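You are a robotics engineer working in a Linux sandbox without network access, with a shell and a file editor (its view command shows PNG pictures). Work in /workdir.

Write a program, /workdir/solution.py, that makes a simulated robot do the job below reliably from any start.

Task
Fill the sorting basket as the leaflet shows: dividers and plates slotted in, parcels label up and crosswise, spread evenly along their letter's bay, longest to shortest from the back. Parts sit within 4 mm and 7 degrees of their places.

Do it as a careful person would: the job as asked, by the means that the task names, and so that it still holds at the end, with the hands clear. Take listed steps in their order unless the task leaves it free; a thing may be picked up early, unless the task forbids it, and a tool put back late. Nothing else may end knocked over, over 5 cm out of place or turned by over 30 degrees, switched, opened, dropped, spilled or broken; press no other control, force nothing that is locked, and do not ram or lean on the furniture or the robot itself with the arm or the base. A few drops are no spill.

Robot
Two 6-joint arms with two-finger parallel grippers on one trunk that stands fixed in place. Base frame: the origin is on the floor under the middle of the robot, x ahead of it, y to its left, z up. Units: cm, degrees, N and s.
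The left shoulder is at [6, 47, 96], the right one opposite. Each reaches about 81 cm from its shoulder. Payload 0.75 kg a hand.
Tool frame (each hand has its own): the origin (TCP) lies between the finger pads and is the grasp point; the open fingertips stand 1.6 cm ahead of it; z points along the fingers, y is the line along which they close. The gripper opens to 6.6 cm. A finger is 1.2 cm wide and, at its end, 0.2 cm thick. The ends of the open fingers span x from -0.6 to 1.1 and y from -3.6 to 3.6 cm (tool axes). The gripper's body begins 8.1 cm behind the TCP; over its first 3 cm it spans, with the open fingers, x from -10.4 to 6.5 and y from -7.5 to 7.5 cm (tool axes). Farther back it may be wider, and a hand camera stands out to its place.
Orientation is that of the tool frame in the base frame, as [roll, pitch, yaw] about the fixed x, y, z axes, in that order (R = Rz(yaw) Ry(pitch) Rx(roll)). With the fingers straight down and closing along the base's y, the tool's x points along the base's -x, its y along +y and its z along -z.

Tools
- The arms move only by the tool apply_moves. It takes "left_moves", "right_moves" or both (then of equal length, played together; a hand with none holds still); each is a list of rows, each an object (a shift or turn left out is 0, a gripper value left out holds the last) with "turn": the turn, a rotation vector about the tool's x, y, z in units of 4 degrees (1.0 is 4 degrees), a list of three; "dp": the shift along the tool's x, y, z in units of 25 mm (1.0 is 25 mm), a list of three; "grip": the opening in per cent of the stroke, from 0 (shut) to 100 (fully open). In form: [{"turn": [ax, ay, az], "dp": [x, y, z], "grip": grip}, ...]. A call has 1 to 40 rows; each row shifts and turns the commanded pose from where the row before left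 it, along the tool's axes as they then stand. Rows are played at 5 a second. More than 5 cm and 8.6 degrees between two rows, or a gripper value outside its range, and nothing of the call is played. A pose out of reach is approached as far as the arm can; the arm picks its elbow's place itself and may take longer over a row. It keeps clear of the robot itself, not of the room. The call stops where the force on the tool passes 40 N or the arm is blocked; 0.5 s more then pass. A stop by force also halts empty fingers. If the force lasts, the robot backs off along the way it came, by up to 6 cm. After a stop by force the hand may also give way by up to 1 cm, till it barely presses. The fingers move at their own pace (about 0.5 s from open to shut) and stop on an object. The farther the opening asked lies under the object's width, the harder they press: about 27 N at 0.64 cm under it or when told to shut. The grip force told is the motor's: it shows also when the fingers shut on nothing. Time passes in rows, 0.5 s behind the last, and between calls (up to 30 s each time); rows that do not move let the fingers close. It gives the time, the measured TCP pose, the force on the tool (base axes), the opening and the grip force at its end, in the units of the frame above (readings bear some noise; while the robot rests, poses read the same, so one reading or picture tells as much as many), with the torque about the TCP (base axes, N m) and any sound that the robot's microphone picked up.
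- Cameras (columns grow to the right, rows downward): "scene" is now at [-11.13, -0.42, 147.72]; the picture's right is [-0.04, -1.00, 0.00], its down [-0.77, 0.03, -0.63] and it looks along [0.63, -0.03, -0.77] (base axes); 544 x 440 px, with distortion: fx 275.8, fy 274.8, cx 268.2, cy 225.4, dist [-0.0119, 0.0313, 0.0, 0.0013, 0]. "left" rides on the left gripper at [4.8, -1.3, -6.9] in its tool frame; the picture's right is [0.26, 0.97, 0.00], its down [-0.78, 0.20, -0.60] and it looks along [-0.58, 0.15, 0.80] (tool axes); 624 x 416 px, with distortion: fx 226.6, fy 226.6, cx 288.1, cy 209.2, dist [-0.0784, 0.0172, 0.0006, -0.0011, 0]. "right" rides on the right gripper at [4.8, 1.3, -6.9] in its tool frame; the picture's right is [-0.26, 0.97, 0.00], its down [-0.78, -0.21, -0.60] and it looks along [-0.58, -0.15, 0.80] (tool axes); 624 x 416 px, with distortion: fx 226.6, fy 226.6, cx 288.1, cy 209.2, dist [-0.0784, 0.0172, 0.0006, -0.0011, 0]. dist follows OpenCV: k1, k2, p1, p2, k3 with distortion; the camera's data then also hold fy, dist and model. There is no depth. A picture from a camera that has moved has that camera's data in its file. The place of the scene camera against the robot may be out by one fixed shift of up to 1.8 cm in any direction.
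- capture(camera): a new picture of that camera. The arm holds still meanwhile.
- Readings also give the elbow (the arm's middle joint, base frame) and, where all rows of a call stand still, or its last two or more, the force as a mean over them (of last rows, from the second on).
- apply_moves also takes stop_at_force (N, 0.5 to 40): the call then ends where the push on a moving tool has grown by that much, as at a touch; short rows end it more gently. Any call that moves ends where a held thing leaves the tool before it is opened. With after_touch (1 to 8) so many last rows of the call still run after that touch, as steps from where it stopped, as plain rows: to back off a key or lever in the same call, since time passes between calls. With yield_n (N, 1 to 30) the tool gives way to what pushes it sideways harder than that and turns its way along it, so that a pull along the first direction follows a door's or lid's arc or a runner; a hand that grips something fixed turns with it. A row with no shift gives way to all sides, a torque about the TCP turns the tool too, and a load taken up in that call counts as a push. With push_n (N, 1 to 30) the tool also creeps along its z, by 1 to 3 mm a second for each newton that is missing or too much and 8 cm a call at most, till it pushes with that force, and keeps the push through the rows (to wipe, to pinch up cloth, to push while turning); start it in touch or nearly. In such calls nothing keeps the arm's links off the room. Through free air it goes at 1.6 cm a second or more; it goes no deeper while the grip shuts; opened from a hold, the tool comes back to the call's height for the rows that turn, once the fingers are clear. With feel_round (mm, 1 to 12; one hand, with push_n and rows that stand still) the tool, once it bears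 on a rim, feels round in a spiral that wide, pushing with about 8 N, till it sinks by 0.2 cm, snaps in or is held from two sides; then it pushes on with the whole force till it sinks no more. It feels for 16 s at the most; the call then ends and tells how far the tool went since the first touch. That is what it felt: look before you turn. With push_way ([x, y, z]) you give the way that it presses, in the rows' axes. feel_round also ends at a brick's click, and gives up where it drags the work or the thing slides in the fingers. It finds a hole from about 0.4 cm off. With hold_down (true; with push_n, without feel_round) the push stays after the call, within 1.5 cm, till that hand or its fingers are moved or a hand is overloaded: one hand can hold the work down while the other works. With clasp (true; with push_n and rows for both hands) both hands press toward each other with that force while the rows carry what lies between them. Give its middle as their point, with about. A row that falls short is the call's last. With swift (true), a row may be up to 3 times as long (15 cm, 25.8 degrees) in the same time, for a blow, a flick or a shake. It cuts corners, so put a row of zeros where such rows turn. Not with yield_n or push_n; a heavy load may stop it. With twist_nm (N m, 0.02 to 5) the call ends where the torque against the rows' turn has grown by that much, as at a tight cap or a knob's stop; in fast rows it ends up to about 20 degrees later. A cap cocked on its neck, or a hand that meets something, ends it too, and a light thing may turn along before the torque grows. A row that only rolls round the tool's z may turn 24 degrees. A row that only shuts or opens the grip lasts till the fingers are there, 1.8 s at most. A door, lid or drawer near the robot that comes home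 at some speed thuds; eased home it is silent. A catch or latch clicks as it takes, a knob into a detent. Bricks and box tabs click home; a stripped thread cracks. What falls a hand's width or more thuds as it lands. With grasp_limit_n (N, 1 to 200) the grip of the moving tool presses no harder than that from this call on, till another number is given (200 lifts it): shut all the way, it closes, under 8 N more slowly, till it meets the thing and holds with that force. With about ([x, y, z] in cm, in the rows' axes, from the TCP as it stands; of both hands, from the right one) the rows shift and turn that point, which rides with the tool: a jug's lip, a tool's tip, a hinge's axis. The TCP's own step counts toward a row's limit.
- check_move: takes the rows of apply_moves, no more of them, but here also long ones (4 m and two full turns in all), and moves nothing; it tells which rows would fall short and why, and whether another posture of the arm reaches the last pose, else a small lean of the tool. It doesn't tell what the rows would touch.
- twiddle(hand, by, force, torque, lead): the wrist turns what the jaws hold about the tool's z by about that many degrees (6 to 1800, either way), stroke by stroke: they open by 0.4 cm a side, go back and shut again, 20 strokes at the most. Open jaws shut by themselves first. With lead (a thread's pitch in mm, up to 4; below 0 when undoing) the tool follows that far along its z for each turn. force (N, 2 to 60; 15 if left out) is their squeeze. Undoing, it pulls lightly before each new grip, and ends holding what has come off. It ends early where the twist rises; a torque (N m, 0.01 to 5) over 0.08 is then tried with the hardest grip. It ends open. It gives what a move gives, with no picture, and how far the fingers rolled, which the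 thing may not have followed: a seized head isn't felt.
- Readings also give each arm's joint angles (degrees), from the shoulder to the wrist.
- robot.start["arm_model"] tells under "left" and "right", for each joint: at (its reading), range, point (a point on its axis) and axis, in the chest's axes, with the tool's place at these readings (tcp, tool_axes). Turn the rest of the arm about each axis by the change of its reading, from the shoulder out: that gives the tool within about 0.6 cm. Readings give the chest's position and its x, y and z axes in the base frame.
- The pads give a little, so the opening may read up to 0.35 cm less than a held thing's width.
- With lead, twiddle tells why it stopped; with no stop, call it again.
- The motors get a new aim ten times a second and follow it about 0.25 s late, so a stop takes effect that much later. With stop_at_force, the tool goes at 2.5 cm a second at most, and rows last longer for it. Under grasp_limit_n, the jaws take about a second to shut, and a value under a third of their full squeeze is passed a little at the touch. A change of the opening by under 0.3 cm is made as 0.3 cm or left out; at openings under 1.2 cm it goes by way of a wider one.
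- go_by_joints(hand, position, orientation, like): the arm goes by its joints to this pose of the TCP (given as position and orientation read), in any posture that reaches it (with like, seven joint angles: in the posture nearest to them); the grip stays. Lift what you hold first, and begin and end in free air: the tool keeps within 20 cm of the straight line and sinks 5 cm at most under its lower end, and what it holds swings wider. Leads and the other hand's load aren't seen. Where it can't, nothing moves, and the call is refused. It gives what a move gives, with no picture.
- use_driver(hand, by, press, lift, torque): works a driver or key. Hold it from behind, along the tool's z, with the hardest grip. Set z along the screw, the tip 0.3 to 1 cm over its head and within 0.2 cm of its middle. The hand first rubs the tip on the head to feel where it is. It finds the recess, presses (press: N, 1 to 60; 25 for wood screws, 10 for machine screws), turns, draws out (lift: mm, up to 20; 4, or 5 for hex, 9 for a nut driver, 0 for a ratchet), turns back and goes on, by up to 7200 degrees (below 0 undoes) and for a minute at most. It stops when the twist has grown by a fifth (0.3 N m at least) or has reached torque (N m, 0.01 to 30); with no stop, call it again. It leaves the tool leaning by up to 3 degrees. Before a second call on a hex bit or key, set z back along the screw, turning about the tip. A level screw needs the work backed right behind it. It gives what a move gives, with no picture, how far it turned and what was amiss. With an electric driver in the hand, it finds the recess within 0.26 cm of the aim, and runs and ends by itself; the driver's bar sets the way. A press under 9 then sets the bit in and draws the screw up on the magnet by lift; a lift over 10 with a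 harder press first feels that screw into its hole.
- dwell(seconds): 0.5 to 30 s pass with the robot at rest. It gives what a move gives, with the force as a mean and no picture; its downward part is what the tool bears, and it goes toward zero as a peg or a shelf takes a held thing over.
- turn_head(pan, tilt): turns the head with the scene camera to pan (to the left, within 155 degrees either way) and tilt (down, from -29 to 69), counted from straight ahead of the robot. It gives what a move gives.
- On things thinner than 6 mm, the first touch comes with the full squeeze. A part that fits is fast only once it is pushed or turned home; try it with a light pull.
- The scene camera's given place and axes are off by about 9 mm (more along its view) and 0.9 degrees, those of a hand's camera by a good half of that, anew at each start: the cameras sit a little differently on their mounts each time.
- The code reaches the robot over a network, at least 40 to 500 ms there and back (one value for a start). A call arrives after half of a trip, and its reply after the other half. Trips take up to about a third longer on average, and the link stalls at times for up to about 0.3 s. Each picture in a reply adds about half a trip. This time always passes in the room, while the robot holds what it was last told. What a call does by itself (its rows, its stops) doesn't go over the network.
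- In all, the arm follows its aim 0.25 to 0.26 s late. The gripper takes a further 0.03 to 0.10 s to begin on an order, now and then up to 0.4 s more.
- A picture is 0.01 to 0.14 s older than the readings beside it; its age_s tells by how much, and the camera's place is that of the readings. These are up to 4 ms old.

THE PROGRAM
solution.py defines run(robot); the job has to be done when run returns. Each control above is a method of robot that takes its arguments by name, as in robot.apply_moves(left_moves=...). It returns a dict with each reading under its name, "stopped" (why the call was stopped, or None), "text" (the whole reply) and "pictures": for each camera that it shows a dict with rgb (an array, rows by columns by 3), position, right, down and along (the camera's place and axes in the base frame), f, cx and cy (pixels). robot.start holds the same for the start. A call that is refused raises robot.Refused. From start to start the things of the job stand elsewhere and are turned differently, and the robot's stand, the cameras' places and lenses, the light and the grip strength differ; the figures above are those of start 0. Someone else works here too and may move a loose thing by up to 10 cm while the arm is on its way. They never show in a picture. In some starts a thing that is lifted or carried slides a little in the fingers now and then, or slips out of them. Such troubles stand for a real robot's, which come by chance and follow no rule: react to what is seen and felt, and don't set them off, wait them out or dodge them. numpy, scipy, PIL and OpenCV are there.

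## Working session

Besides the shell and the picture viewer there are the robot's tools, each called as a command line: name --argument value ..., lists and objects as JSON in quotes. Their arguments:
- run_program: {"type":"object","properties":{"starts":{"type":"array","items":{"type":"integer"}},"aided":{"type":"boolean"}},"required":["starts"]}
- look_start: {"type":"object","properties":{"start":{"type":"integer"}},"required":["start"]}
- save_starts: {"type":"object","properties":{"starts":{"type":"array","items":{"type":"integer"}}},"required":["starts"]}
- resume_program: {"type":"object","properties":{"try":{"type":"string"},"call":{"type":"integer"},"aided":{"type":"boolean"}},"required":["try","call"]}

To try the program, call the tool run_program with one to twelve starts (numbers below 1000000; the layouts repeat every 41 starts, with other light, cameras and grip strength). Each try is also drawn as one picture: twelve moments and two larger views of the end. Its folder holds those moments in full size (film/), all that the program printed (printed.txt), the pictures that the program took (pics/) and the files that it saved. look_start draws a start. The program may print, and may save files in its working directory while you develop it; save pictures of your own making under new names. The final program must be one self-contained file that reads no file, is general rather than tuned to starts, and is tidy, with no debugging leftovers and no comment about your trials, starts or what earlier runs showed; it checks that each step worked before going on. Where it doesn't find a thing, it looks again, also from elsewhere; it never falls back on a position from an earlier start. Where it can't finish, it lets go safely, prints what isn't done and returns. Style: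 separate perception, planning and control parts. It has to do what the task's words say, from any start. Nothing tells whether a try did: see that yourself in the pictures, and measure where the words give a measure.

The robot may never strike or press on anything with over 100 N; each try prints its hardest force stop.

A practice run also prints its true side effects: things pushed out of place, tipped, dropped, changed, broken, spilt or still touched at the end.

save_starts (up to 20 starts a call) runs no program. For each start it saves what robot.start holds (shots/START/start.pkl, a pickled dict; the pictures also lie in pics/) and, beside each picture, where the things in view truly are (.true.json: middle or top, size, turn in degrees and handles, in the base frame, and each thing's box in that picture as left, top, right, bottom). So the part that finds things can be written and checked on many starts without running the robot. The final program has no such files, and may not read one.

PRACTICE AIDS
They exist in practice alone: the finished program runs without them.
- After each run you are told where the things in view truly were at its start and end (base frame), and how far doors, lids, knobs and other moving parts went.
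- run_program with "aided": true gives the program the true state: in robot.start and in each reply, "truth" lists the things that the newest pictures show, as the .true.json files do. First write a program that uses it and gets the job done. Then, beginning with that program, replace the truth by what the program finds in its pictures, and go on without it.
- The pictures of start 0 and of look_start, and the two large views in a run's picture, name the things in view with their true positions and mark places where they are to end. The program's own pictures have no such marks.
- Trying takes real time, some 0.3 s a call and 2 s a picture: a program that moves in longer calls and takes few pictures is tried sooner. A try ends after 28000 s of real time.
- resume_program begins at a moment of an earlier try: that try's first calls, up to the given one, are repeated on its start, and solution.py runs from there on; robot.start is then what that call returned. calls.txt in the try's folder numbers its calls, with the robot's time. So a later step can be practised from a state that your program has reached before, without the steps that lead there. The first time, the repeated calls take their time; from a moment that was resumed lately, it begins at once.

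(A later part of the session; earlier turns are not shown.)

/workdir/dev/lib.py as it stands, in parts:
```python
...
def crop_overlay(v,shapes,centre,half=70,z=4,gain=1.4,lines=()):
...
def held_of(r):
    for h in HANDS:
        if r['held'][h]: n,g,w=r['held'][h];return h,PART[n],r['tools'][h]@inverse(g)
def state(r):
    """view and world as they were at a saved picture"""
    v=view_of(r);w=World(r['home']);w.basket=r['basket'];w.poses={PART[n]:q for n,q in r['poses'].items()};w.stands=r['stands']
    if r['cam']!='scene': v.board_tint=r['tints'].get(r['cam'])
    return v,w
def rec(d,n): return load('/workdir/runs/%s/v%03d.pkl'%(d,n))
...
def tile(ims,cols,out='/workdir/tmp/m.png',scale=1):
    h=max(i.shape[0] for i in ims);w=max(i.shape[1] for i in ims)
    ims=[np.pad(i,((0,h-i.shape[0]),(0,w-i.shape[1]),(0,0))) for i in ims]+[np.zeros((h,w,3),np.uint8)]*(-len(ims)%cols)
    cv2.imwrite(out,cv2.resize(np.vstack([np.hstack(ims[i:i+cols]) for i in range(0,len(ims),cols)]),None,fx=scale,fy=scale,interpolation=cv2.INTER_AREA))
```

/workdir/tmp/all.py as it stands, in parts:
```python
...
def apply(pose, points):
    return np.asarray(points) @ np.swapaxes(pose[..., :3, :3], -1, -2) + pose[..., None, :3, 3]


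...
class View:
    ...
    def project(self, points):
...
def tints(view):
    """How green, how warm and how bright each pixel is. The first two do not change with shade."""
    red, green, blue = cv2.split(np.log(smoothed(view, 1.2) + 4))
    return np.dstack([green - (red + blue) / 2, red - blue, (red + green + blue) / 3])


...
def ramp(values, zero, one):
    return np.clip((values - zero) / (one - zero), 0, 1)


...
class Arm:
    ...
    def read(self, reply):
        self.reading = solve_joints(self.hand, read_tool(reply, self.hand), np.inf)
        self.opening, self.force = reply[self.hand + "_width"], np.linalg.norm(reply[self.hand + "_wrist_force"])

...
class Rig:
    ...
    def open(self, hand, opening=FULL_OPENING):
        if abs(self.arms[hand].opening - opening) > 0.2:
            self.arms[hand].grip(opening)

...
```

```bash
cd /workdir && cat src/64_handling.py && cat src/54_basket_plans.py && cat src/35_world.py
```

```text
# ======================================================================================================================
# Control: taking, passing, placing and inserting parts
# ======================================================================================================================

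SQUEEZE = {"parcel": 15.0, "plate": 200.0, "divider": 200.0}
LIGHT_SQUEEZE = 6.0
AS_PLANNED = (0.4, 5.0)  # how far things may lie from where a plan has them


def centred(grip):
    """The grip after the fingers have squared the part up and pushed it to their middle."""
    axis = np.argmax(abs(grip[:3, 1]))
    closing = np.eye(3)[axis] * np.sign(grip[axis, 1])
    rotation = Rotation.from_rotvec(np.cross(grip[:3, 1], closing)).as_matrix() @ grip[:3, :3]
    return make_pose(rotation, apply(grip, [PAD])[0] * (closing == 0) - rotation @ PAD)


class Handler:
    """Carries out the steps of a plan. A step ends early where a look shows that the plan no longer holds."""

    def __init__(self, rig, eyes):
        self.rig, self.eyes, self.world = rig, eyes, rig.world
        self.drag_lead = collections.defaultdict(shift)  # how far beyond its place each parcel has to be dragged

    def _spans(self, hand, width):
        return max(width - 0.45, 0.1) < self.rig.arms[hand].opening < width + 0.25

    def _check_hold(self, hand):
        held = self.rig.held[hand]
        if not self._spans(hand, held.width):
            raise Trouble(f"the {held.part.name} has slipped out of the fingers")

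    def _shut_on(self, hand, held):
        self.rig.arms[hand].grip(0, SQUEEZE[held.part.kind])
        self.rig.held[hand] = held if self._spans(hand, held.width) else None
        return self.rig.held[hand] is not None

    def _withdraw(self, reach):
        arm = self.rig.arms[reach.hand]
        self.rig.held[reach.hand] = None
        arm.grip(reach.opening)
        arm.through(way_up(arm.tool, reach.lift)[1:])

    def _straddle(self, part, reach):
        """Brings the open fingers round a part. Gives the tool's aim, or None if the part is not as planned."""
        rig, hand, arm = self.rig, reach.hand, self.rig.arms[reach.hand]
        rig.open(hand)
        rig.go(hand, way_up(reach.tool, reach.lift)[-1])
        if not self.eyes.confirm(part, hand) or not alike(self.world.poses[part], reach.pose, *AS_PLANNED):
            return None
        way = way_up(self.world.poses[part] @ inverse(reach.pose) @ reach.tool, reach.lift)
        rig.open(hand, reach.opening)
        arm.through(way[-2:2:-1], 2.5)
        arm.settle(way[3], (0.25, 0.25, 0.4, 2, 2, 2), tries=3)
        arm.through(way[2::-1], 1.5)
        arm.settle(way[0], (0.2, 0.2, 0.15, 1.5, 1.5, 1.0), tries=3)
        return way[0]

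    def _leave(self, part, reach, pose):
        """Lets go of a part at a pose, and measures where it has come to rest."""
        self.world.poses[part] = pose
        self._withdraw(reach)
        self.rig.open(reach.hand)
        self.eyes.measure(part, self.eyes.picture(reach.hand))

    def pick(self, part, reach):
        if self._straddle(part, reach) is None:
            return
        arm, origin = self.rig.arms[reach.hand], self.world.poses[part]
        held = Held(part, centred(inverse(origin) @ arm.tool), reach.width, origin)
        self.world.forget(part)
        if not self._shut_on(reach.hand, held):
            self._withdraw(reach)
            raise Trouble(f"the fingers missed the {part.name}")
        way = way_up(arm.tool, reach.lift, part)
        if not arm.draw_up(min(SLOT_DEPTH[part.kind], reach.lift - 2)):
            self._leave(part, reach, origin)
            raise Trouble(f"the {part.name} sticks")
        arm.through(way[way[:, 2, 3] > arm.tool[2, 3] + 0.3], 1.5)

    def drag(self, part, reach):
        """Takes light hold of a parcel that lies near its place, and drags it there."""
        world, arm, aim = self.world, self.rig.arms[reach.hand], self._straddle(part, reach)
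        if aim is None:
            return
        grip = inverse(world.poses[part]) @ aim
        along = (inverse(aim) @ arm.tool)[:3, 3] * [1, 0, 1]
        goal = self.drag_lead[part] @ world.target(part) @ grip @ shift(*along)
        arm.grip(0, LIGHT_SQUEEZE)
        arm.line(goal, 0.7, free=False)
        arm.settle(goal, (0.07, 0.07, 0.2, 2, 2, 1.2), inverse(grip)[:3, 3], free=False)
        self._leave(part, reach, world.target(part))
        if world.in_place(part, 0.7, 10.0):
            self.drag_lead[part] = shift(*0.7 * (world.target(part) - world.poses[part])[:2, 3]) @ self.drag_lead[part]

    def put(self, reach):
        """Sets the held part down or slots it in, and measures where it has come to rest."""
        rig, world, hand, arm = self.rig, self.world, reach.hand, self.rig.arms[reach.hand]
        held, basket, inside = rig.held[hand], world.basket, world.in_basket(reach.pose)
        part = held.part

        def look(looker):
            """Gives the part's place and the tool's pose for it, as they now are."""
            self._check_hold(hand)
            view = self.eyes.check_grip(hand, looker)
            if inside:
                self.eyes.track_basket(view)
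            moved = world.basket @ inverse(basket) if inside else np.eye(4)
            return moved @ reach.pose, moved @ reach.tool @ inverse(reach.grip) @ held.final_grip

        rig.go(hand, way_up(reach.tool, reach.lift, part)[-1])
        pose, tool = look(hand)
        if not alike(tool, reach.tool, *AS_PLANNED):
            return
        way, above = way_up(tool, reach.lift, part), shift(z=SLOT_DEPTH[part.kind] + 0.8) @ tool
        arm.through([*way[way[:, 2, 3] > above[2, 3] + 1][-2::-1], above])
        middle = inverse(held.grip)[:3, 3]
        arm.settle(above, (0.2, 0.2, 0.3, 2, 2, 2), middle, tries=3)
        if part.kind == "parcel":
            pose, tool = look(hand)
            arm.line(shift(z=0.12) @ tool, 1.0)
            arm.settle(shift(z=0.12) @ tool, (0.1, 0.1, 0.12, 2, 2, 1.5), middle)
        else:
            looker = other(hand) if part.kind == "plate" and self.eyes.watch(hand) else hand
            pose = self._insert(reach, Entry.best(rig.obstacles(hand), hand, pose, held), looker, look)
            rig.park(other(hand))
        self._leave(part, reach, pose)

    def _insert(self, reach, entry, looker, look):
        """Dips the held part at the likeliest places of its slot until it goes in. Gives the slot's pose."""
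        arm, held = self.rig.arms[reach.hand], self.rig.held[reach.hand]
        search = SlotSearch(held.part, entry.tilt != 0)
        if entry.tilt:
            arm.line(shift(z=0.3) @ entry.tools(reach.pose, held)[0])
        for _ in range(12):
            seat, tool = look(looker)
            if not alike(tool, reach.tool, 1.0, 7.0):
                raise Trouble(f"the {held.part.name} has turned in the fingers")
            aim, to_lead = seat @ search.best_guess(), inverse(held.grip) @ entry.lead
            over, mouth, inside, *squaring = entry.tools(aim, held)
            arm.line(over, 1.0, free=False)
            arm.settle(over, (0.08, 0.08, 0.2, 0.8, 0.8, 0.5), to_lead[:3, 3], tries=5)
            arm.line(mouth, 0.7, free=False)
            met = inverse(seat) @ arm.tool @ to_lead
            if not arm.sinks([inside], 0.4):
                search.failed_at(met)
            elif ((not entry.tilt or arm.sinks(squaring, 0.5))
                  and arm.sinks([shift(z=-0.25) @ aim @ held.final_grip], 0.25 + 0.25 * SLOT_DEPTH[held.part.kind])
                  and self._is_seated(reach.hand, looker, seat)):
                return seat
            arm.line(shift(z=(over - arm.tool)[2, 3] + 0.2) @ arm.tool, 1.0, free=False)
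        raise Trouble(f"the {held.part.name} does not go in")

    def _is_seated(self, hand, looker, seat):
        """Whether a part that has gone down is in its slot, rather than beside it."""
        arm, held = self.rig.arms[hand], self.rig.held[hand]
        arm.relax()
        if looker == hand:
            return True
        pose = self.eyes.held_pose(self.eyes.picture(looker), hand, lowest=seat[2, 3] - 0.8)
        pose = arm.tool @ inverse(held.final_grip) if pose is None else pose
        return (abs(apply(inverse(seat) @ pose, [(0, 0, -1.2)])[0, :2]) < 0.42).all()

    def hand_over(self, giver, step):
        rig, taker, held = self.rig, step.hand, self.rig.held[giver]
        arm, planned = rig.arms[taker], held.grip
        rig.go(giver, step.pose @ held.grip)
        rig.open(taker)
        rig.route(taker, solve_joints(taker, step.pose @ step.grip @ shift(z=-HANDOVER_BACK)))
        self._check_hold(giver)
        self.eyes.check_grip(giver)
        self.eyes.check_grip(giver, looker=taker)
        if not alike(held.grip, planned, *AS_PLANNED):
            return
        pose, leaver = rig.arms[giver].tool @ inverse(held.grip), taker
        tool = pose @ step.grip
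        rig.open(taker, min(step.width + 2 * HANDOVER_GAP, FULL_OPENING))
        try:
            arm.line(tool @ shift(z=-3.0), 2.0)
            arm.settle(tool @ shift(z=-3.0), (0.2, 0.2, 0.2, 2, 2, 2), tries=3)
            arm.line(tool, 1.2)
            arm.settle(tool, (0.15, 0.15, 0.15, 2, 2, 2), tries=3)
            if not self._shut_on(taker, Held(held.part, centred(inverse(pose) @ arm.tool), step.width, held.origin)):
                raise Trouble(f"the {taker} hand missed the {held.part.name}")
            leaver = giver
        finally:
            rig.held[leaver] = None
            rig.arms[leaver].grip((held if leaver == giver else step).width + 2 * HANDOVER_GAP)
            rig.arms[leaver].line(rig.arms[leaver].tool @ shift(z=-HANDOVER_BACK), 2.0)

    def slide_basket(self, goal, tolerance):
        """Slides the basket by its front rim until it is within a length and an angle of the goal."""
        rig, world, before = self.rig, self.world, self.world.basket
        grips = {hand: rim_grip(hand, before, goal) for hand in HANDS}
        rig.park(*HANDS)
        for hand, grip in grips.items():
            rig.open(hand, 4.5)
            rig.route(hand, solve_joints(hand, before @ grip @ shift(z=-RIM_BACK)))
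            self.eyes.track_basket(self.eyes.picture(hand))
        if not alike(world.basket, before, 1.0, 3.0):
            raise Trouble("the basket has moved")
        with contextlib.ExitStack() as afterwards:
            for hand, arm in rig.arms.items():
                arm.line(world.basket @ grips[hand])
                afterwards.callback(self._leave_rim, hand)
                arm.settle(world.basket @ grips[hand], (0.15, 0.15, 0.15, 2, 2, 1))
            for arm in rig.arms.values():
                arm.grip(0)
                afterwards.callback(arm.relax)
                if abs(arm.opening - RIM_WIDTH) > 0.6:
                    raise Trouble("the fingers missed the basket's rim")
            self._steer_basket(goal, tolerance)
        self.eyes.relocate_basket()

    def _steer_basket(self, goal, tolerance):
        """Moves the held basket in ever shorter stretches, for friction lets it be steered only while it slides."""
        world, arms = self.world, self.rig.arms.values()
        ahead = goal[:2, 0] * np.sign((goal - world.basket)[:2, 3] @ goal[:2, 0] + 1e-9)
        for _ in range(14):
            if alike(world.basket, goal, *tolerance):
                return
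            left = max((goal - world.basket)[:2, 3] @ ahead, 0.0)
            motions = blend(world.basket, shift(*-ahead * min(0.3 * left, 3.0)) @ goal, 0.5) @ inverse(world.basket)
            before = [arm.tool for arm in arms]
            play(self.rig.robot, {arm: arm.commands_under_load(motions) for arm in arms})
            world.move_basket(carried_along(world.basket, before, [arm.tool for arm in arms]))
            self.eyes.track_basket_by_both()

    def _leave_rim(self, hand):
        arm = self.rig.arms[hand]
        arm.grip(4.5)
        arm.line(arm.tool @ shift(z=-RIM_BACK))
        self.rig.open(hand)

    def back_off(self):
        """After trouble: notes a part that is no longer held, and lifts the hands clear of what is round them."""
        rig = self.rig
        for hand, arm in rig.arms.items():
            arm.slack.distrust()
            if held := rig.held[hand]:
                arm.grip(0, SQUEEZE[held.part.kind])
                if not self._spans(hand, held.width):
                    self.world.last_seen[held.part] = (arm.tool @ inverse(held.grip))[:3, 3]
                    rig.held[hand] = held = None
            if Obstacles(self.world).clearance(apply(arm.tool, rig.points(hand))) < 2.2 or arm.tool[2, 3] < 84:
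                arm.through(way_up(arm.tool, 10.0, held and held.part)[1:], 1.5)
            if not held:
                rig.open(hand)

    def lay_down(self, hand):
        """Lowers the held part to whatever is under it, and lets go."""
        arm, held = self.rig.arms[hand], self.rig.held[hand]
        points = apply(arm.tool, self.rig.points(hand))
        room = (points[:, 2] - Relief(self.world).at(points)).min()
        with contextlib.suppress(Trouble):
            arm.line(shift(z=-room) @ arm.tool, 1.0, free=False, stop_at_force=12)
        self.world.last_seen[held.part] = arm.tool[:3, 3]
        self._withdraw(Reach(hand, None, held.grip, held.width, arm.tool, held.width + 1.5, 10.0))


# ======================================================================================================================
# Planning: sliding the basket within reach, and feeling for a slot
# ======================================================================================================================

RIM_BACK = 6.0  # how far from the rim a hand waits
# How far the basket may come toward the robot, over the board's edge, and still stand firm while a part is put in.
FARTHEST_SLIDE = {"divider": 15.0, "plate": 17.0, "parcel": 15.0}


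def can_slide(world, goal):
    """Whether the basket gets to the goal without meeting anything on the board."""
    points = np.vstack([apply(pose, box_edges(-half, half, 1.0)) for pose, half in world.boxes() + world.stands
                        if not world.in_basket(pose)])
    local = apply(inverse(blend(world.basket, goal)), points)
    return not (abs(local[..., :2]) < FLOOR_HALF + 1.0 + 0.2 * (local[..., 2:]).clip(0)).all(axis=-1).any()


def working_places(world, kind="parcel"):
    """Places to which the basket may be slid to bring it within reach, the usual one first."""
    x, y = world.home[:2, 3]
    usual = np.array([np.clip(40 - x, -13, 0), np.clip(-3 - y, -2, 2)])
    shifts = np.column_stack(grid(np.clip(usual[0] + [0, -2, -4, 5], -FARTHEST_SLIDE[kind], 0), range(-4, 5, 2)))
    shifts = np.vstack([usual, np.unique(shifts, axis=0)])
    return [place for place in world.home @ shift(*shifts.T) if can_slide(world, place)]


def best_working_place(world, part):
    """The basket's place at which a part is most easily brought into it, with the cost of that."""
    best = np.inf, world.basket
    for place in working_places(world, part.kind):
        trial = world.with_basket(place)
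        planner, pose = Planner(trial, part, trial.target(part)), trial.poses[part]
        cost = 0.0 if planner.drag_from(pose) else planner.from_rest(pose)[1]
        best = min(best, (cost + 0.3 * difference(place, world.basket)[0], place), key=lambda option: option[0])
    return best


def rim_grip(hand, start, goal):
    """A hand's pose in the basket frame for pinching its own half of the front rim at both poses of the basket."""
    y, lean, roll = grid((13.0, 10.0), range(-40, 41, 10), (90, -90))
    grips = shift(RIM_PINCH[0], SIDE[hand] * y, RIM_PINCH[1]) @ turn("x", 180 + lean) @ turn("z", roll) @ shift(*-PAD)
    tools = blend(start, goal, 4.0)[:, None] @ grips
    tools = np.concatenate([[start @ grips @ shift(z=-RIM_BACK), start @ grips], tools, tools[-1:] @ shift(z=-RIM_BACK)])
    costs = joint_cost(solve_joints(hand, np.swapaxes(tools, 0, 1))) + 0.03 * abs(lean) - 0.2 * y
    costs[(apply(grips, BODY_POINTS[hand])[..., 1] * SIDE[hand]).min(axis=1) < 1.8] = np.inf
    if not np.isfinite(costs.min()):
        raise Trouble(f"the basket's rim is out of the {hand} hand's reach")
    return grips[np.argmin(costs)]


def carried_along(pose, before, after):
    """A level pose as two hands that hold it have moved it, given their tools before and after."""
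    old, new = (apply(np.array(tools), [PAD])[:, 0] @ [1, 1j, 0] for tools in (before, after))
    spin = np.angle((new[1] - new[0]) / (old[1] - old[0]))
    offset = new.mean() - old.mean() * np.exp(1j * spin)
    return flat_pose(offset.real, offset.imag, 0, np.degrees(spin)) @ pose


class Entry:
    """The way of a divider or a plate into its slot.

    A plate is tilted so that one corner leads, well clear of the pocket's end. Once that corner is in, the plate is
    drawn to the pocket's end and squared up, and the pocket's walls guide the rest of it.
    """

    # How deep the leading point is, how far from the slot's end, and the share of the tilt that is left.
    STATIONS = np.array([(-0.5, 0.6, 1), (0.2, 0.6, 1), (0.85, 0.6, 1),
                         (0.85, -0.2, 0.9), (0.9, -0.2, 0.6), (0.95, -0.15, 0.3), (1.0, -0.1, 0)])

    def __init__(self, part, tilt):
        self.tilt, self.lead = tilt, shift(np.sign(tilt) * part.size[0] / 2, 0, -part.size[2] / 2)
        depth, inset, share = self.STATIONS.T
        self.leads = self.lead @ shift(-np.sign(tilt) * inset, 0, SLOT_DEPTH[part.kind] - depth) @ turn("y", share * tilt)

    def tools(self, slot, held):
        """The tool's poses at the stations."""
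        tools = slot @ self.leads @ inverse(self.lead) @ held.final_grip
        return shift(*(slot @ self.leads - tools @ inverse(held.grip) @ self.lead)[:, :3, 3].T) @ tools

    @staticmethod
    def best(obstacles, hand, slot, held):
        """The entry with a good tilt for which the hand has reach and room."""
        def cost(entry):
            tools = entry.tools(slot, held)
            room = obstacles.clearance(apply(tools, gripper_points(hand, held.width))).min()
            lever = abs((tools[0] @ shift(*PAD) - slot @ entry.leads[0])[:3, 3] @ slot[:3, 0])
            tightness = 20 * max(0.6 - room, 0) ** 2 if room > LEAST_CLEARANCE else np.inf
            return joint_cost(solve_joints(hand, tools)) + tightness + 0.5 * lever - 0.4 * abs(entry.tilt)

        tilts = (0, 16, -16, 12, -12) if held.part.kind == "plate" else (0,)
        return min((Entry(held.part, tilt) for tilt in tilts), key=cost)


class SlotSearch:
    """Where a slot may truly lie, given the places at which a part did not go in. All in the slot's frame."""

    CATCH, SCATTER = 0.13, 0.17

    def __init__(self, part, tilted):
        self.ends = np.array([(-0.45, 0, 0), (0.45, 0, 0)]) * part.size * (not tilted)
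        self.counts = np.array([part.kind == "plate" and not tilted, 1, 0])  # which errors keep the part out
        across, more = grid(*[np.arange(-0.6, 0.61, 0.05)] * 2)
        if part.kind == "plate":
            self.offsets = shift(more * self.counts[0], across)
        else:
            self.offsets = flat_pose(0, across, 0, np.degrees(more / self.ends[1, 0]))
        self.chances = (1 + (across ** 2 + more ** 2) / 0.3 ** 2) ** -2.5

    def _nearness(self, offset, width):
        gaps = (apply(self.offsets, self.ends) - apply(offset, self.ends)[..., None, :, :]) * self.counts
        return np.exp(-0.5 * (gaps ** 2).sum(axis=-1).max(axis=-1) / width ** 2)

    def failed_at(self, lead):
        self.chances *= 1 - 0.85 * self._nearness(lead, self.CATCH)

    def best_guess(self):
        """The likeliest pose of the slot."""
        return self.offsets[np.argmax(self._nearness(self.offsets, self.SCATTER) @ self.chances)]


class World:
    """What is known of the room: where the basket stands and where each part lies."""

    def __init__(self, basket):
        self.home = self.basket = basket
        self.poses = {}  # of the parts that are at rest
        self.last_seen = {}  # the points at which parts went missing
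        self.stands = []  # each as a pose and half its size

    @property
    def board(self):
        return self.home @ shift(-BASKET_ON_BOARD, 0, BOARD_TOP - BASKET_FLOOR)

    def target(self, part):
        return self.basket @ part.place

    def in_basket(self, pose):
        return (abs((inverse(self.basket) @ pose)[:2, 3]) < RIM_HALF).all()

    def move_basket(self, basket):
        """The basket has moved with all that is in it."""
        for part, pose in self.poses.items():
            if self.in_basket(pose):
                self.poses[part] = basket @ inverse(self.basket) @ pose
        self.basket = basket

    def forget(self, part):
        self.last_seen[part] = self.poses.pop(part)[:3, 3]

    def settle(self, part, pose):
        """Enters a measured pose. A slot holds a divider or a plate more exactly than pictures can tell."""
        slots = [self.target(each) for each in PARTS if each.kind == part.kind != "parcel"]
        self.poses[part] = next((slot for slot in slots if alike(turned_like(pose, slot), slot, 0.45, 5.0)), pose)

    def add_stands(self):
        self.stands = [stand_of(part, pose) for part, pose in self.poses.items() if is_upright(part, pose)]

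    def sort_dividers(self):
        """The dividers are alike, so the one that lies farther to the left is taken for the left one."""
        poses = [self.poses.pop(part) for part in DIVIDERS if part in self.poses]
        self.poses.update(zip(DIVIDERS, sorted(poses, key=lambda pose: -pose[1, 3])))

    def with_basket(self, basket):
        """The world as it would be with the basket at another place."""
        world = copy.copy(self)
        world.poses = dict(self.poses)
        world.move_basket(basket)
        return world

    @staticmethod
    def _local(frame, places):
        return np.moveaxis((places[..., :2] - frame[:2, 3]) @ frame[:2, :2], -1, 0)

    def ground(self, places):
        """The height of the table, the board or the basket's floor at these places."""
        height = np.full(places.shape[:-1], TABLE_TOP)
        for frame, half in ((self.board, BOARD_HALF), (self.basket, FLOOR_HALF)):
            x, y = self._local(frame, places)
            height = np.where((abs(x) < half[0]) & (abs(y) < half[1]), frame[2, 3], height)
        return height

    def on_table(self, places):
        x, y = self._local(self.board, places)
        return (x > TABLE_FRONT) & (abs(y) < TABLE_SIDE) & ((x < LEAFLET_FOOT) | (y < LEAFLET_SIDE))

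    def fixtures(self, places):
        """The height of the basket's walls, the leaflet and the robot's own stand, and 0 elsewhere."""
        wall = np.nan_to_num(basket_height(*self._local(self.basket, places)))
        x, y = self._local(self.board, places)
        leaflet = np.minimum(TABLE_TOP + (x - LEAFLET_FOOT) * LEAFLET_SLOPE, LEAFLET_TOP)
        shoulder = np.hypot(places[..., 0] - SHOULDER["left"][0], abs(places[..., 1]) - SHOULDER["left"][1])
        return np.max([(wall > 0) * (BASKET_FLOOR + wall), (x > LEAFLET_FOOT) * (y > LEAFLET_SIDE) * leaflet,
                       (places[..., 0] < PLATFORM_FRONT) * PLATFORM_TOP, (shoulder < 11) * 104.0], axis=0)

    def is_free(self, point, without=()):
        return all(box_distance(apply(inverse(pose), [point]), -part.size / 2, part.size / 2) > 0.5
                   for part, pose in self.poses.items() if part not in without)

    def is_vacant(self, slot):
        return all(difference(slot, taken)[0] > 2 for taken in self.poses.values())

    def in_place(self, part, length, angle):
        return part in self.poses and alike(self.poses[part], self.target(part), length, angle)

    def boxes(self, without=None):
        """The board's lip and the parts at rest, each as a pose and half its size."""
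        lip = (self.board @ shift(BOARD_HALF[0], 0, LIP_HALF[2]), LIP_HALF)
        return [lip] + [(pose, part.size / 2) for part, pose in self.poses.items() if part is not without]


class Relief:
    """The room as a map of heights."""

    CELL, CORNER, CELLS = 0.25, np.array([5.0, -72.0]), np.array([400, 576])

    def __init__(self, world, without=None, more_boxes=(), sink_ground=0.0):
        places = self.CORNER + self.CELL * (np.moveaxis(np.indices(self.CELLS), 0, -1) + 0.5)
        self.heights = np.maximum(world.ground(places) - sink_ground, world.fixtures(places)).astype(np.float32)
        for pose, half in [*world.boxes(without), *more_boxes]:
            corners = apply(pose, box_corners(half))
            cells = (corners[:, 1::-1] - self.CORNER[::-1]) / self.CELL - 0.5
            top = cv2.fillConvexPoly(np.zeros_like(self.heights), cv2.convexHull(np.round(8 * cells).astype(np.int32)),
                                     float(corners[:, 2].max()), shift=3)
            self.heights = np.maximum(self.heights, top)

    def at(self, points):
        cells = np.clip(((points[..., :2] - self.CORNER) / self.CELL).astype(int), 0, self.CELLS - 1)
        return self.heights[cells[..., 0], cells[..., 1]]
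```

```bash
cd /workdir && cat src/40_views.py && cat tmp/sv9.py && cat dev/lib.py && cat tmp/sv4.py
```

```text
# ======================================================================================================================
# Perception: pictures and outlines
# ======================================================================================================================

class View:
    """A picture together with the pose of the camera that took it."""

    def __init__(self, picture, hand=None, opening=0.0):
        self.rgb = np.asarray(picture["rgb"])
        self.focal = np.array([picture["f"], picture.get("fy", picture["f"])])
        self.middle = np.array([picture["cx"], picture["cy"]])
        self.lens = np.asarray(picture.get("dist", np.zeros(5)), float)
        axes = Rotation.from_matrix(np.column_stack([picture["right"], picture["down"], picture["along"]]))
        self.told_pose = self.pose = make_pose(axes.as_matrix(), picture["position"])
        self.hand, self.opening = hand, opening
        self.tool = self.joints = None
        self.board_tint = None  # how the board looks to this camera
        self.free = np.ones(self.rgb.shape[:2], np.uint8)

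    @property
    def matrix(self):
        return np.array([[self.focal[0], 0, self.middle[0]], [0, self.focal[1], self.middle[1]], [0, 0, 1]])

    def flatten(self, points):
        """Where points of the room fall in an ideal camera of focal length 1."""
        local = apply(inverse(self.pose), points)
        return local[..., :2] / np.maximum(local[..., 2:], 1e-3)

    def project(self, points):
        x, y = np.moveaxis(np.clip(self.flatten(points), -5, 5), -1, 0)
        k1, k2, p1, p2, k3 = self.lens
        r2 = np.minimum(x * x + y * y, 4.0)
        gain = 1 + r2 * (k1 + r2 * (k2 + r2 * k3))
        bent = np.stack([x * gain + 2 * p1 * x * y + p2 * (r2 + 2 * x * x),
                         y * gain + 2 * p2 * x * y + p1 * (r2 + 2 * y * y)], axis=-1)
        return bent * self.focal + self.middle

    def on_level(self, pixels, z):
        """Where the rays through these pixels meet a level plane."""
        flat = cv2.undistortPointsIter(np.asarray(pixels, float).reshape(-1, 1, 2), self.matrix, self.lens, None, None,
                                       (cv2.TERM_CRITERIA_COUNT, 20, 0))[:, 0]
        rays = np.column_stack([flat, np.ones(len(flat))]) @ self.pose[:3, :3].T
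        return self.pose[:3, 3] + rays * ((z - self.pose[2, 3]) / np.minimum(rays[:, 2], -1e-3))[:, None]

    def cover(self, points, margin=0):
        """The pixels that the hull of these points covers."""
        mask = np.zeros(self.free.shape, np.uint8)
        ahead = points[apply(inverse(self.pose), points)[:, 2] > 0.3]
        if len(ahead) > 2:
            hull = cv2.convexHull(np.round(self.project(ahead) * 8).astype(np.int32))
            cv2.fillConvexPoly(mask, hull, 1, shift=3)
            if margin:
                cv2.polylines(mask, [hull], True, 1, thickness=2 * margin, shift=3)
        return mask

    def mask_fingers(self):
        self.free = self.unmasked().past_fingers(self.tool, self.opening, margin=5).free

    def without(self, pixels):
        view = copy.copy(self)
        view.free = self.free * (pixels == 0)
        return view

    def past_fingers(self, tool, opening, margin):
        """This view without the pixels that the fingers of a tool cover."""
        fingers = np.split(apply(tool, finger_points(opening)), 2)
        return self.without(sum(self.cover(finger, margin) for finger in fingers))

    def unmasked(self):
        view = copy.copy(self)
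        view.free = np.ones_like(self.free)
        return view

    def down_to(self, level, relief):
        """This view without the pixels whose rays meet something known before they come down to a level."""
        height, width = self.free.shape
        ends = self.on_level(np.column_stack(grid(np.arange(1, height, 3), np.arange(1, width, 3))[::-1]), level)
        shares = np.arange(0.05, 13, 0.35)[:, None, None] / max(self.pose[2, 3] - level, 1.0)
        rays = ends + shares.clip(0, 1) * (self.pose[:3, 3] - ends)
        hidden = (relief.at(rays) >= rays[..., 2]).any(axis=0).reshape((height + 1) // 3, -1).astype(np.uint8)
        return self.without(cv2.resize(hidden, (width, height), interpolation=cv2.INTER_NEAREST))


def sample(image, pixels):
    """The values of a one-channel image at these pixels, and 0 outside it."""
    flat = pixels.reshape(-1, 2)
    values = ndimage.map_coordinates(image, (flat[:, 1], flat[:, 0]), order=1, output=np.float32)
    return values.reshape(pixels.shape[:-1])


@functools.lru_cache(maxsize=60)
def smoothed(view, sigma):
    return cv2.GaussianBlur(view.rgb.astype(np.float32), (0, 0), sigma)


def redness(view, sigma=0.8):
    """About 1 on the basket and 0 on everything else."""
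    red, green, blue = cv2.split(smoothed(view, sigma))
    return np.clip(((red - green) / (red + green + 8) - 0.12) / 0.16, 0, 1) * (blue < red)


def outline_samples(view, points, count):
    """Points of the room that lie evenly round the outline of a hull, with the outward directions in the picture."""
    flat = view.flatten(points)
    order = cv2.convexHull((flat * 1000).astype(np.float32), returnPoints=False)[:, 0]
    order = np.r_[order, order[0]]
    along = np.r_[0, np.cumsum(np.linalg.norm(np.diff(flat[order], axis=0), axis=1) + 1e-9)]
    stations = (np.arange(count) + 0.5) / count * along[-1]
    here, ahead = (np.column_stack([np.interp(stations + lead, along, axis) for axis in points[order].T])
                   for lead in (0, along[-1] * 1e-4))
    tangent = unit(view.project(ahead) - view.project(here) + 1e-12)
    return here, np.column_stack([tangent[:, 1], -tangent[:, 0]])


def find_edges(view, evidence, points, reach, count):
    """Looks across a hull's outline for the step in the evidence. Gives points, normals, edge pixels and contrasts."""
    here, normals = outline_samples(view, points, count)
    pixels = view.project(here)
    scale = view.focal[0] / np.linalg.norm(here - view.pose[:3, 3], axis=1)
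    offsets = np.maximum(reach * scale, 3.0)[:, None] * np.linspace(-1, 1, 25)
    lines = pixels[:, None] + offsets[..., None] * normals[:, None]
    seen = sample(view.free, lines) > 0.99
    values = np.where(seen, sample(evidence, lines) - 0.5, 0)
    step = np.argmax(np.cumsum(values, axis=1) - 0.002 * abs(np.arange(25) - 12), axis=1).clip(0, 23)
    rows, inside = np.arange(count), np.arange(25) <= step[:, None]
    before, after = values[rows, step], values[rows, step + 1]
    share = np.clip(before / np.maximum(before - after, 1e-6), 0, 1)
    found = offsets[rows, step] + share * (offsets[:, 1] - offsets[:, 0])
    contrast = np.minimum((values * inside).sum(1) / (step + 1), -(values * ~inside).sum(1) / (24 - step)) * 2
    visible = seen[:, 8:17].all(axis=1)
    contrast = np.where(seen[rows, step] & seen[rows, step + 1] & (step > 0) & (step < 23), contrast.clip(0, 1), 0)
    return here[visible], normals[visible], (pixels + found[:, None] * normals)[visible], contrast[visible]


@dataclass
class Fit:
    pose: np.ndarray
    score: float  # 1 for a perfect match
    seen: float  # the share that is visible


def refine(misfit, pose, doubt, frame, stages):
    """Moves a pose until its misfit is least, stage by stage. Gives the pose and the last gaps and weights.

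    The doubt tells how far it may plausibly shift along and turn about the axes of the frame. For a stack of poses the
    misfit gives the gaps of each, in units beyond which a gap is an outlier, and the weights of the gaps.
    """
    centre = make_pose(frame[:3, :3], pose[:3, 3])
    doubt, change = np.asarray(doubt, float), np.zeros(6)
    nudge = np.diag(np.minimum(1.0, np.repeat([0.02, 0.3], 3) / doubt))

    def moved(vector):
        return centre @ from_vector(vector * doubt) @ inverse(centre) @ pose

    for stage in stages:
        gaps, weights = misfit(np.array([moved(change + vector) for vector in (np.zeros(6), *nudge)]), stage)
        slope, step = (gaps[0] - gaps[1:]).T / np.diag(nudge), np.zeros(6)
        for _ in range(4):
            robust = weights / (1 + (gaps[0] - slope @ step) ** 2)
            step = np.linalg.solve((slope.T * robust) @ slope + np.eye(6), (slope.T * robust) @ gaps[0] - change)
        change = change + step
    return moved(change), gaps[0] - slope @ step, weights


def fit_outline(views, evidences, shape, pose, doubt, reaches=(1.0, 0.6, 0.4, 0.3, 0.3), frame=np.eye(4), count=60,
                lowest=0.0):
    """Moves a convex shape until its outline, from the lowest level up, lies on the evidence's edges in all views."""
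    def misfit(poses, reach):
        gaps, weights = [], []
        for view, evidence in zip(views, evidences):
            found = find_edges(view, evidence, apply(poses[0], shape), reach, count)
            here, normals, edges, contrast = (each[found[0][:, 2] > lowest] for each in found)
            size = np.linalg.norm(here - view.pose[:3, 3], axis=1) / view.focal[0]
            gap = ((edges - view.project(apply(poses @ inverse(poses[0]), here))) * normals).sum(axis=-1) * size
            gaps.append(gap / (0.4 * reach))
            weights.append(contrast * (0.2 * reach) ** 2 / (0.12 ** 2 + size ** 2))
        return np.hstack(gaps), np.concatenate(weights)

    pose, gaps, weights = refine(misfit, pose, doubt, frame, reaches)
    whole = sum((outline_samples(view, apply(pose, shape), count)[0][:, 2] > lowest).sum() for view in views)
    on_edge = (weights > 0) * np.exp(-(gaps * 0.4 * reaches[-1] / 0.2) ** 2)
    return Fit(pose, on_edge.mean() if len(gaps) else 0.0, len(gaps) / max(whole, 1))


exec(open('/workdir/dev/lib.py').read())
ims=[]
for d,ns in (('023_start4',(55,56)),):
    w2=state(rec(d,ns[-1]+1))[1]
    for n in ns:
        v,w=state(rec(d,n));ims.append(overlay(v,w2))
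    v,w=state(rec(d,89));ims.append(overlay(v,w))
d='023_start10'
for n in (89,93,98):
    r=rec(d,n);v,w=state(r);h,p,q=held_of(r)
    ims.append(crop_overlay(v,[(apply(q,shape_of(p)),(0,255,255))],q[:3,3],half=52,z=4))
    vv=v.past_fingers(r['tools'][h],r['opening'][h],2);pad=r['tools'][h]@shift(*PAD);shape=apply(inverse(pad)@q,shape_of(p))
    print(n,unit((q-v.pose)[:3,3])@q[:3,:3],[(round(f.score,2),round(f.seen,2),to_vector(inverse(pad)@f.pose).round(1)) for f in [fit_outline([vv],[likeness(vv,p)],shape,pad@turn('y',s),(.2,.2,.2,3,6,3),(.7,.5,.4,.3,.3,.3),r['tools'][h],count=80) for s in (0,12,-12)]])
    ims[-1]=np.hstack([ims[-1],cv2.resize(cv2.cvtColor((cv2.getRectSubPix(np.float32(likeness(vv,p)*vv.free*.8+.2*(1-vv.free)),(104,104),tuple(v.project(q[None,:3,3])[0]))*255).astype(np.uint8),cv2.COLOR_GRAY2BGR),(208,416))])
tile(ims,3,scale=.85)
import glob,pickle,sys,time
sys.path.insert(0,'/workdir');sys.path.insert(0,'/workdir/dev')
exec(compile(''.join(open(f).read() for f in sorted(glob.glob('/workdir/src/*.py'))),'/workdir/tmp/all.py','exec'))
open('/workdir/tmp/all.py','w').write(''.join(open(f).read() for f in sorted(glob.glob('/workdir/src/*.py'))))
np.set_printoptions(precision=2,suppress=True,linewidth=220)
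from mont import mont
from truth import truth
def load(f): return pickle.load(open(f,'rb'))
exec(open('/workdir/dev/aid.py').read())
def views_of(d,tag=None):
    out=[]
    for f in sorted(glob.glob(d+'/v*.pkl')):
        r=load(f);r['n']=int(f[-7:-4])
        if tag is None or r['tag'].startswith(tag): out.append(r)
    return out
def cal_of(r):
    C=Calibration.__new__(Calibration);C.sightings=[];C.baskets=[];C.fingers={}
    C.models={h:ArmModel(h,r['told_mount'][h],e if e.ndim==2 else np.array([e[:6],0*e[:6],0*e[:6],e[6:]])) for h,e in r['errors'].items()}
    return C
def view_of(r,C=None):
    if r['cam']=='scene': return View(r['pic'])
    return (C or cal_of(r)).correct(View(r['pic'],r['cam'],r['opening'][r['cam']]))
def recal(d):
    """new-style calibration for an old run"""
    A=views_of(d);V=[r for r in A if r['tag']=='cal' and r['cam']!='scene'];last=A[len(V)+1];C=cal_of(last);C.new_basket_place(last['home'])
    for r in V:
        s=sight_floor(view_of(r,C),last['home'],1.5)
        if s and s.lead>4: C.sightings.append((s,0))
    B=C._fit()
    for h in 2*HANDS: B=C.add_fingers(h)
    return C,B
def crop_overlay(v,shapes,centre,half=70,z=4,gain=1.4,lines=()):
    c=np.round(v.project(np.array([centre],float))[0]).astype(int)
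    M=np.array([[z,0,(half-c[0])*z],[0,z,(half-c[1])*z]],float)
    im=cv2.warpAffine(v.rgb[...,::-1].copy(),M,(2*half*z,2*half*z),flags=cv2.INTER_CUBIC);im=(255*(im/255.)**(1/gain)).astype(np.uint8)
    for pts,col in shapes:
        p=v.project(outline_samples(v,pts,120)[0])@M[:,:2].T+M[:,2];cv2.polylines(im,[np.round(p).astype(np.int32)],True,col,1,cv2.LINE_AA)
    for pts,col in lines:
        for p in v.project(pts)@M[:,:2].T+M[:,2]: cv2.circle(im,tuple(np.round(p).astype(int)),1,col,-1)
    return im
PART={p.name:p for p in PARTS}
def held_of(r):
    for h in HANDS:
        if r['held'][h]: n,g,w=r['held'][h];return h,PART[n],r['tools'][h]@inverse(g)
def state(r):
    """view and world as they were at a saved picture"""
    v=view_of(r);w=World(r['home']);w.basket=r['basket'];w.poses={PART[n]:q for n,q in r['poses'].items()};w.stands=r['stands']
    if r['cam']!='scene': v.board_tint=r['tints'].get(r['cam'])
    return v,w
def rec(d,n): return load('/workdir/runs/%s/v%03d.pkl'%(d,n))
def overlay(v,w,gain=1.3,extra=()):
    im=(255*(v.rgb[...,::-1]/255.)**(1/gain)).astype(np.uint8).copy()
    for p,q in list(w.poses.items())+list(extra):
        if (apply(inverse(v.pose),apply(q,shape_of(p)))[:,2]>1).all():
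            cv2.polylines(im,[np.round(v.project(outline_samples(v,apply(q,shape_of(p)),120)[0])).astype(np.int32)],True,(0,255,255),1,cv2.LINE_AA)
    return im
def tile(ims,cols,out='/workdir/tmp/m.png',scale=1):
    h=max(i.shape[0] for i in ims);w=max(i.shape[1] for i in ims)
    ims=[np.pad(i,((0,h-i.shape[0]),(0,w-i.shape[1]),(0,0))) for i in ims]+[np.zeros((h,w,3),np.uint8)]*(-len(ims)%cols)
    cv2.imwrite(out,cv2.resize(np.vstack([np.hstack(ims[i:i+cols]) for i in range(0,len(ims),cols)]),None,fx=scale,fy=scale,interpolation=cv2.INTER_AREA))
exec(open('/workdir/tmp/sv.py').read().split('if __name__')[0])
for d in sys.argv[1:]:
    w,zones,T=survey_of('/workdir/runs/'+d);t0=time.time();find_parts(zones,PARTS,w);w.sort_dividers();out=[]
    for p in PARTS:
        if p not in w.poses: out.append(p.name+' MISSING');continue
        if p not in T: continue
        e=(T[p]-w.poses[p])[:2,3];y=wrap(yaw_of(T[p])-yaw_of(w.poses[p]),180)
        if p.kind=='divider' or np.linalg.norm(e)>.25 or abs(y)>2.5: out.append('%s %s %.1f'%(p.name[:7],e,y))
    print(d,'%.0fs'%(time.time()-t0),out,flush=True)
```

```bash
cd /workdir && cat > tmp/g1.py <<'E'
exec(open('/workdir/dev/lib.py').read())
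ims=[]
d='023_start10'
for n in (89,98):
    r=rec(d,n);v,w=state(r);h,p,q=held_of(r)
    ims.append(crop_overlay(v,[],q[:3,3],half=52,z=4))
    T=tints(v)-v.board_tint
    print(v.board_tint)
    c=tuple(v.project(q[None,:3,3])[0])
    for k,(lo,hi) in enumerate(((-.3,.4),(-.5,1.2))):
        a=cv2.getRectSubPix(np.float32(ramp(T[...,k],lo,hi)),(104,104),c)
        ims.append(cv2.applyColorMap(cv2.resize((a*255).astype(np.uint8),(416,416)),cv2.COLORMAP_JET))
    pts=apply(q,[(x,0,z) for z in (1,0,-1,-2) for x in (-1.5,0,1.5)])
    px=np.round(v.project(pts)).astype(int)
    print(np.c_[v.rgb[px[:,1],px[:,0]],T[px[:,1],px[:,0]]])
tile(ims,3,scale=.85)
E
python3 tmp/g1.py; grep -n "plate" src/30_kit.py
```

```text
[0.07 0.02 4.1 ]
[[30.   27.   25.   -0.05  0.13 -0.65]
 [30.   28.   25.   -0.05  0.13 -0.64]
 [29.   28.   25.   -0.05  0.11 -0.62]
 [21.   34.   17.    0.4   0.12 -0.62]
 [28.   30.   19.    0.16  0.31 -0.71]
 [63.   58.   51.    0.    0.19 -0.16]
 [30.   32.   14.    0.33  0.57 -0.77]
 [30.   28.   17.    0.12  0.48 -0.76]
 [26.   27.   17.    0.11  0.33 -0.75]
 [33.   38.   24.    0.21  0.25 -0.52]
 [31.   26.   10.    0.22  0.84 -0.85]
 [49.   47.   38.    0.02  0.19 -0.17]]
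[0.07 0.02 4.1 ]
[[28.   26.   22.   -0.04  0.18 -0.72]
 [24.   22.   18.   -0.05  0.22 -0.88]
 [25.   22.   18.   -0.06  0.24 -0.9 ]
 [27.   59.   32.    0.56 -0.12 -0.38]
 [28.   26.   23.   -0.05  0.17 -0.71]
 [22.   20.   19.   -0.06  0.12 -0.89]
 [35.   43.   21.    0.36  0.36 -0.5 ]
 [36.   36.   27.    0.04  0.2  -0.33]
 [24.   21.   18.   -0.05  0.2  -0.89]
 [40.   44.   33.    0.14  0.17 -0.39]
 [38.   29.   14.    0.09  0.8  -0.72]
 [25.   30.   18.    0.22  0.27 -0.74]]
16:SLOT_DEPTH = {"parcel": 0.0, "plate": POCKET_TOP - POCKET_FLOOR, "divider": RIB_TOP}
42:def plate(letter):
44:    return Part(f"plate {letter}", "plate", np.array([4.0, 0.4, 5.5]), place, letter)
54:PLATES = [plate("A"), plate("C"), plate("B")]
72:    """Of the two ways round in which a divider or a plate looks the same, the one that is nearer to a model."""
77:    """Whether this is a divider or a plate that stands on its edge."""
132:    """The wooden stand that holds a divider or a plate at first, as a pose and half its size."""
```

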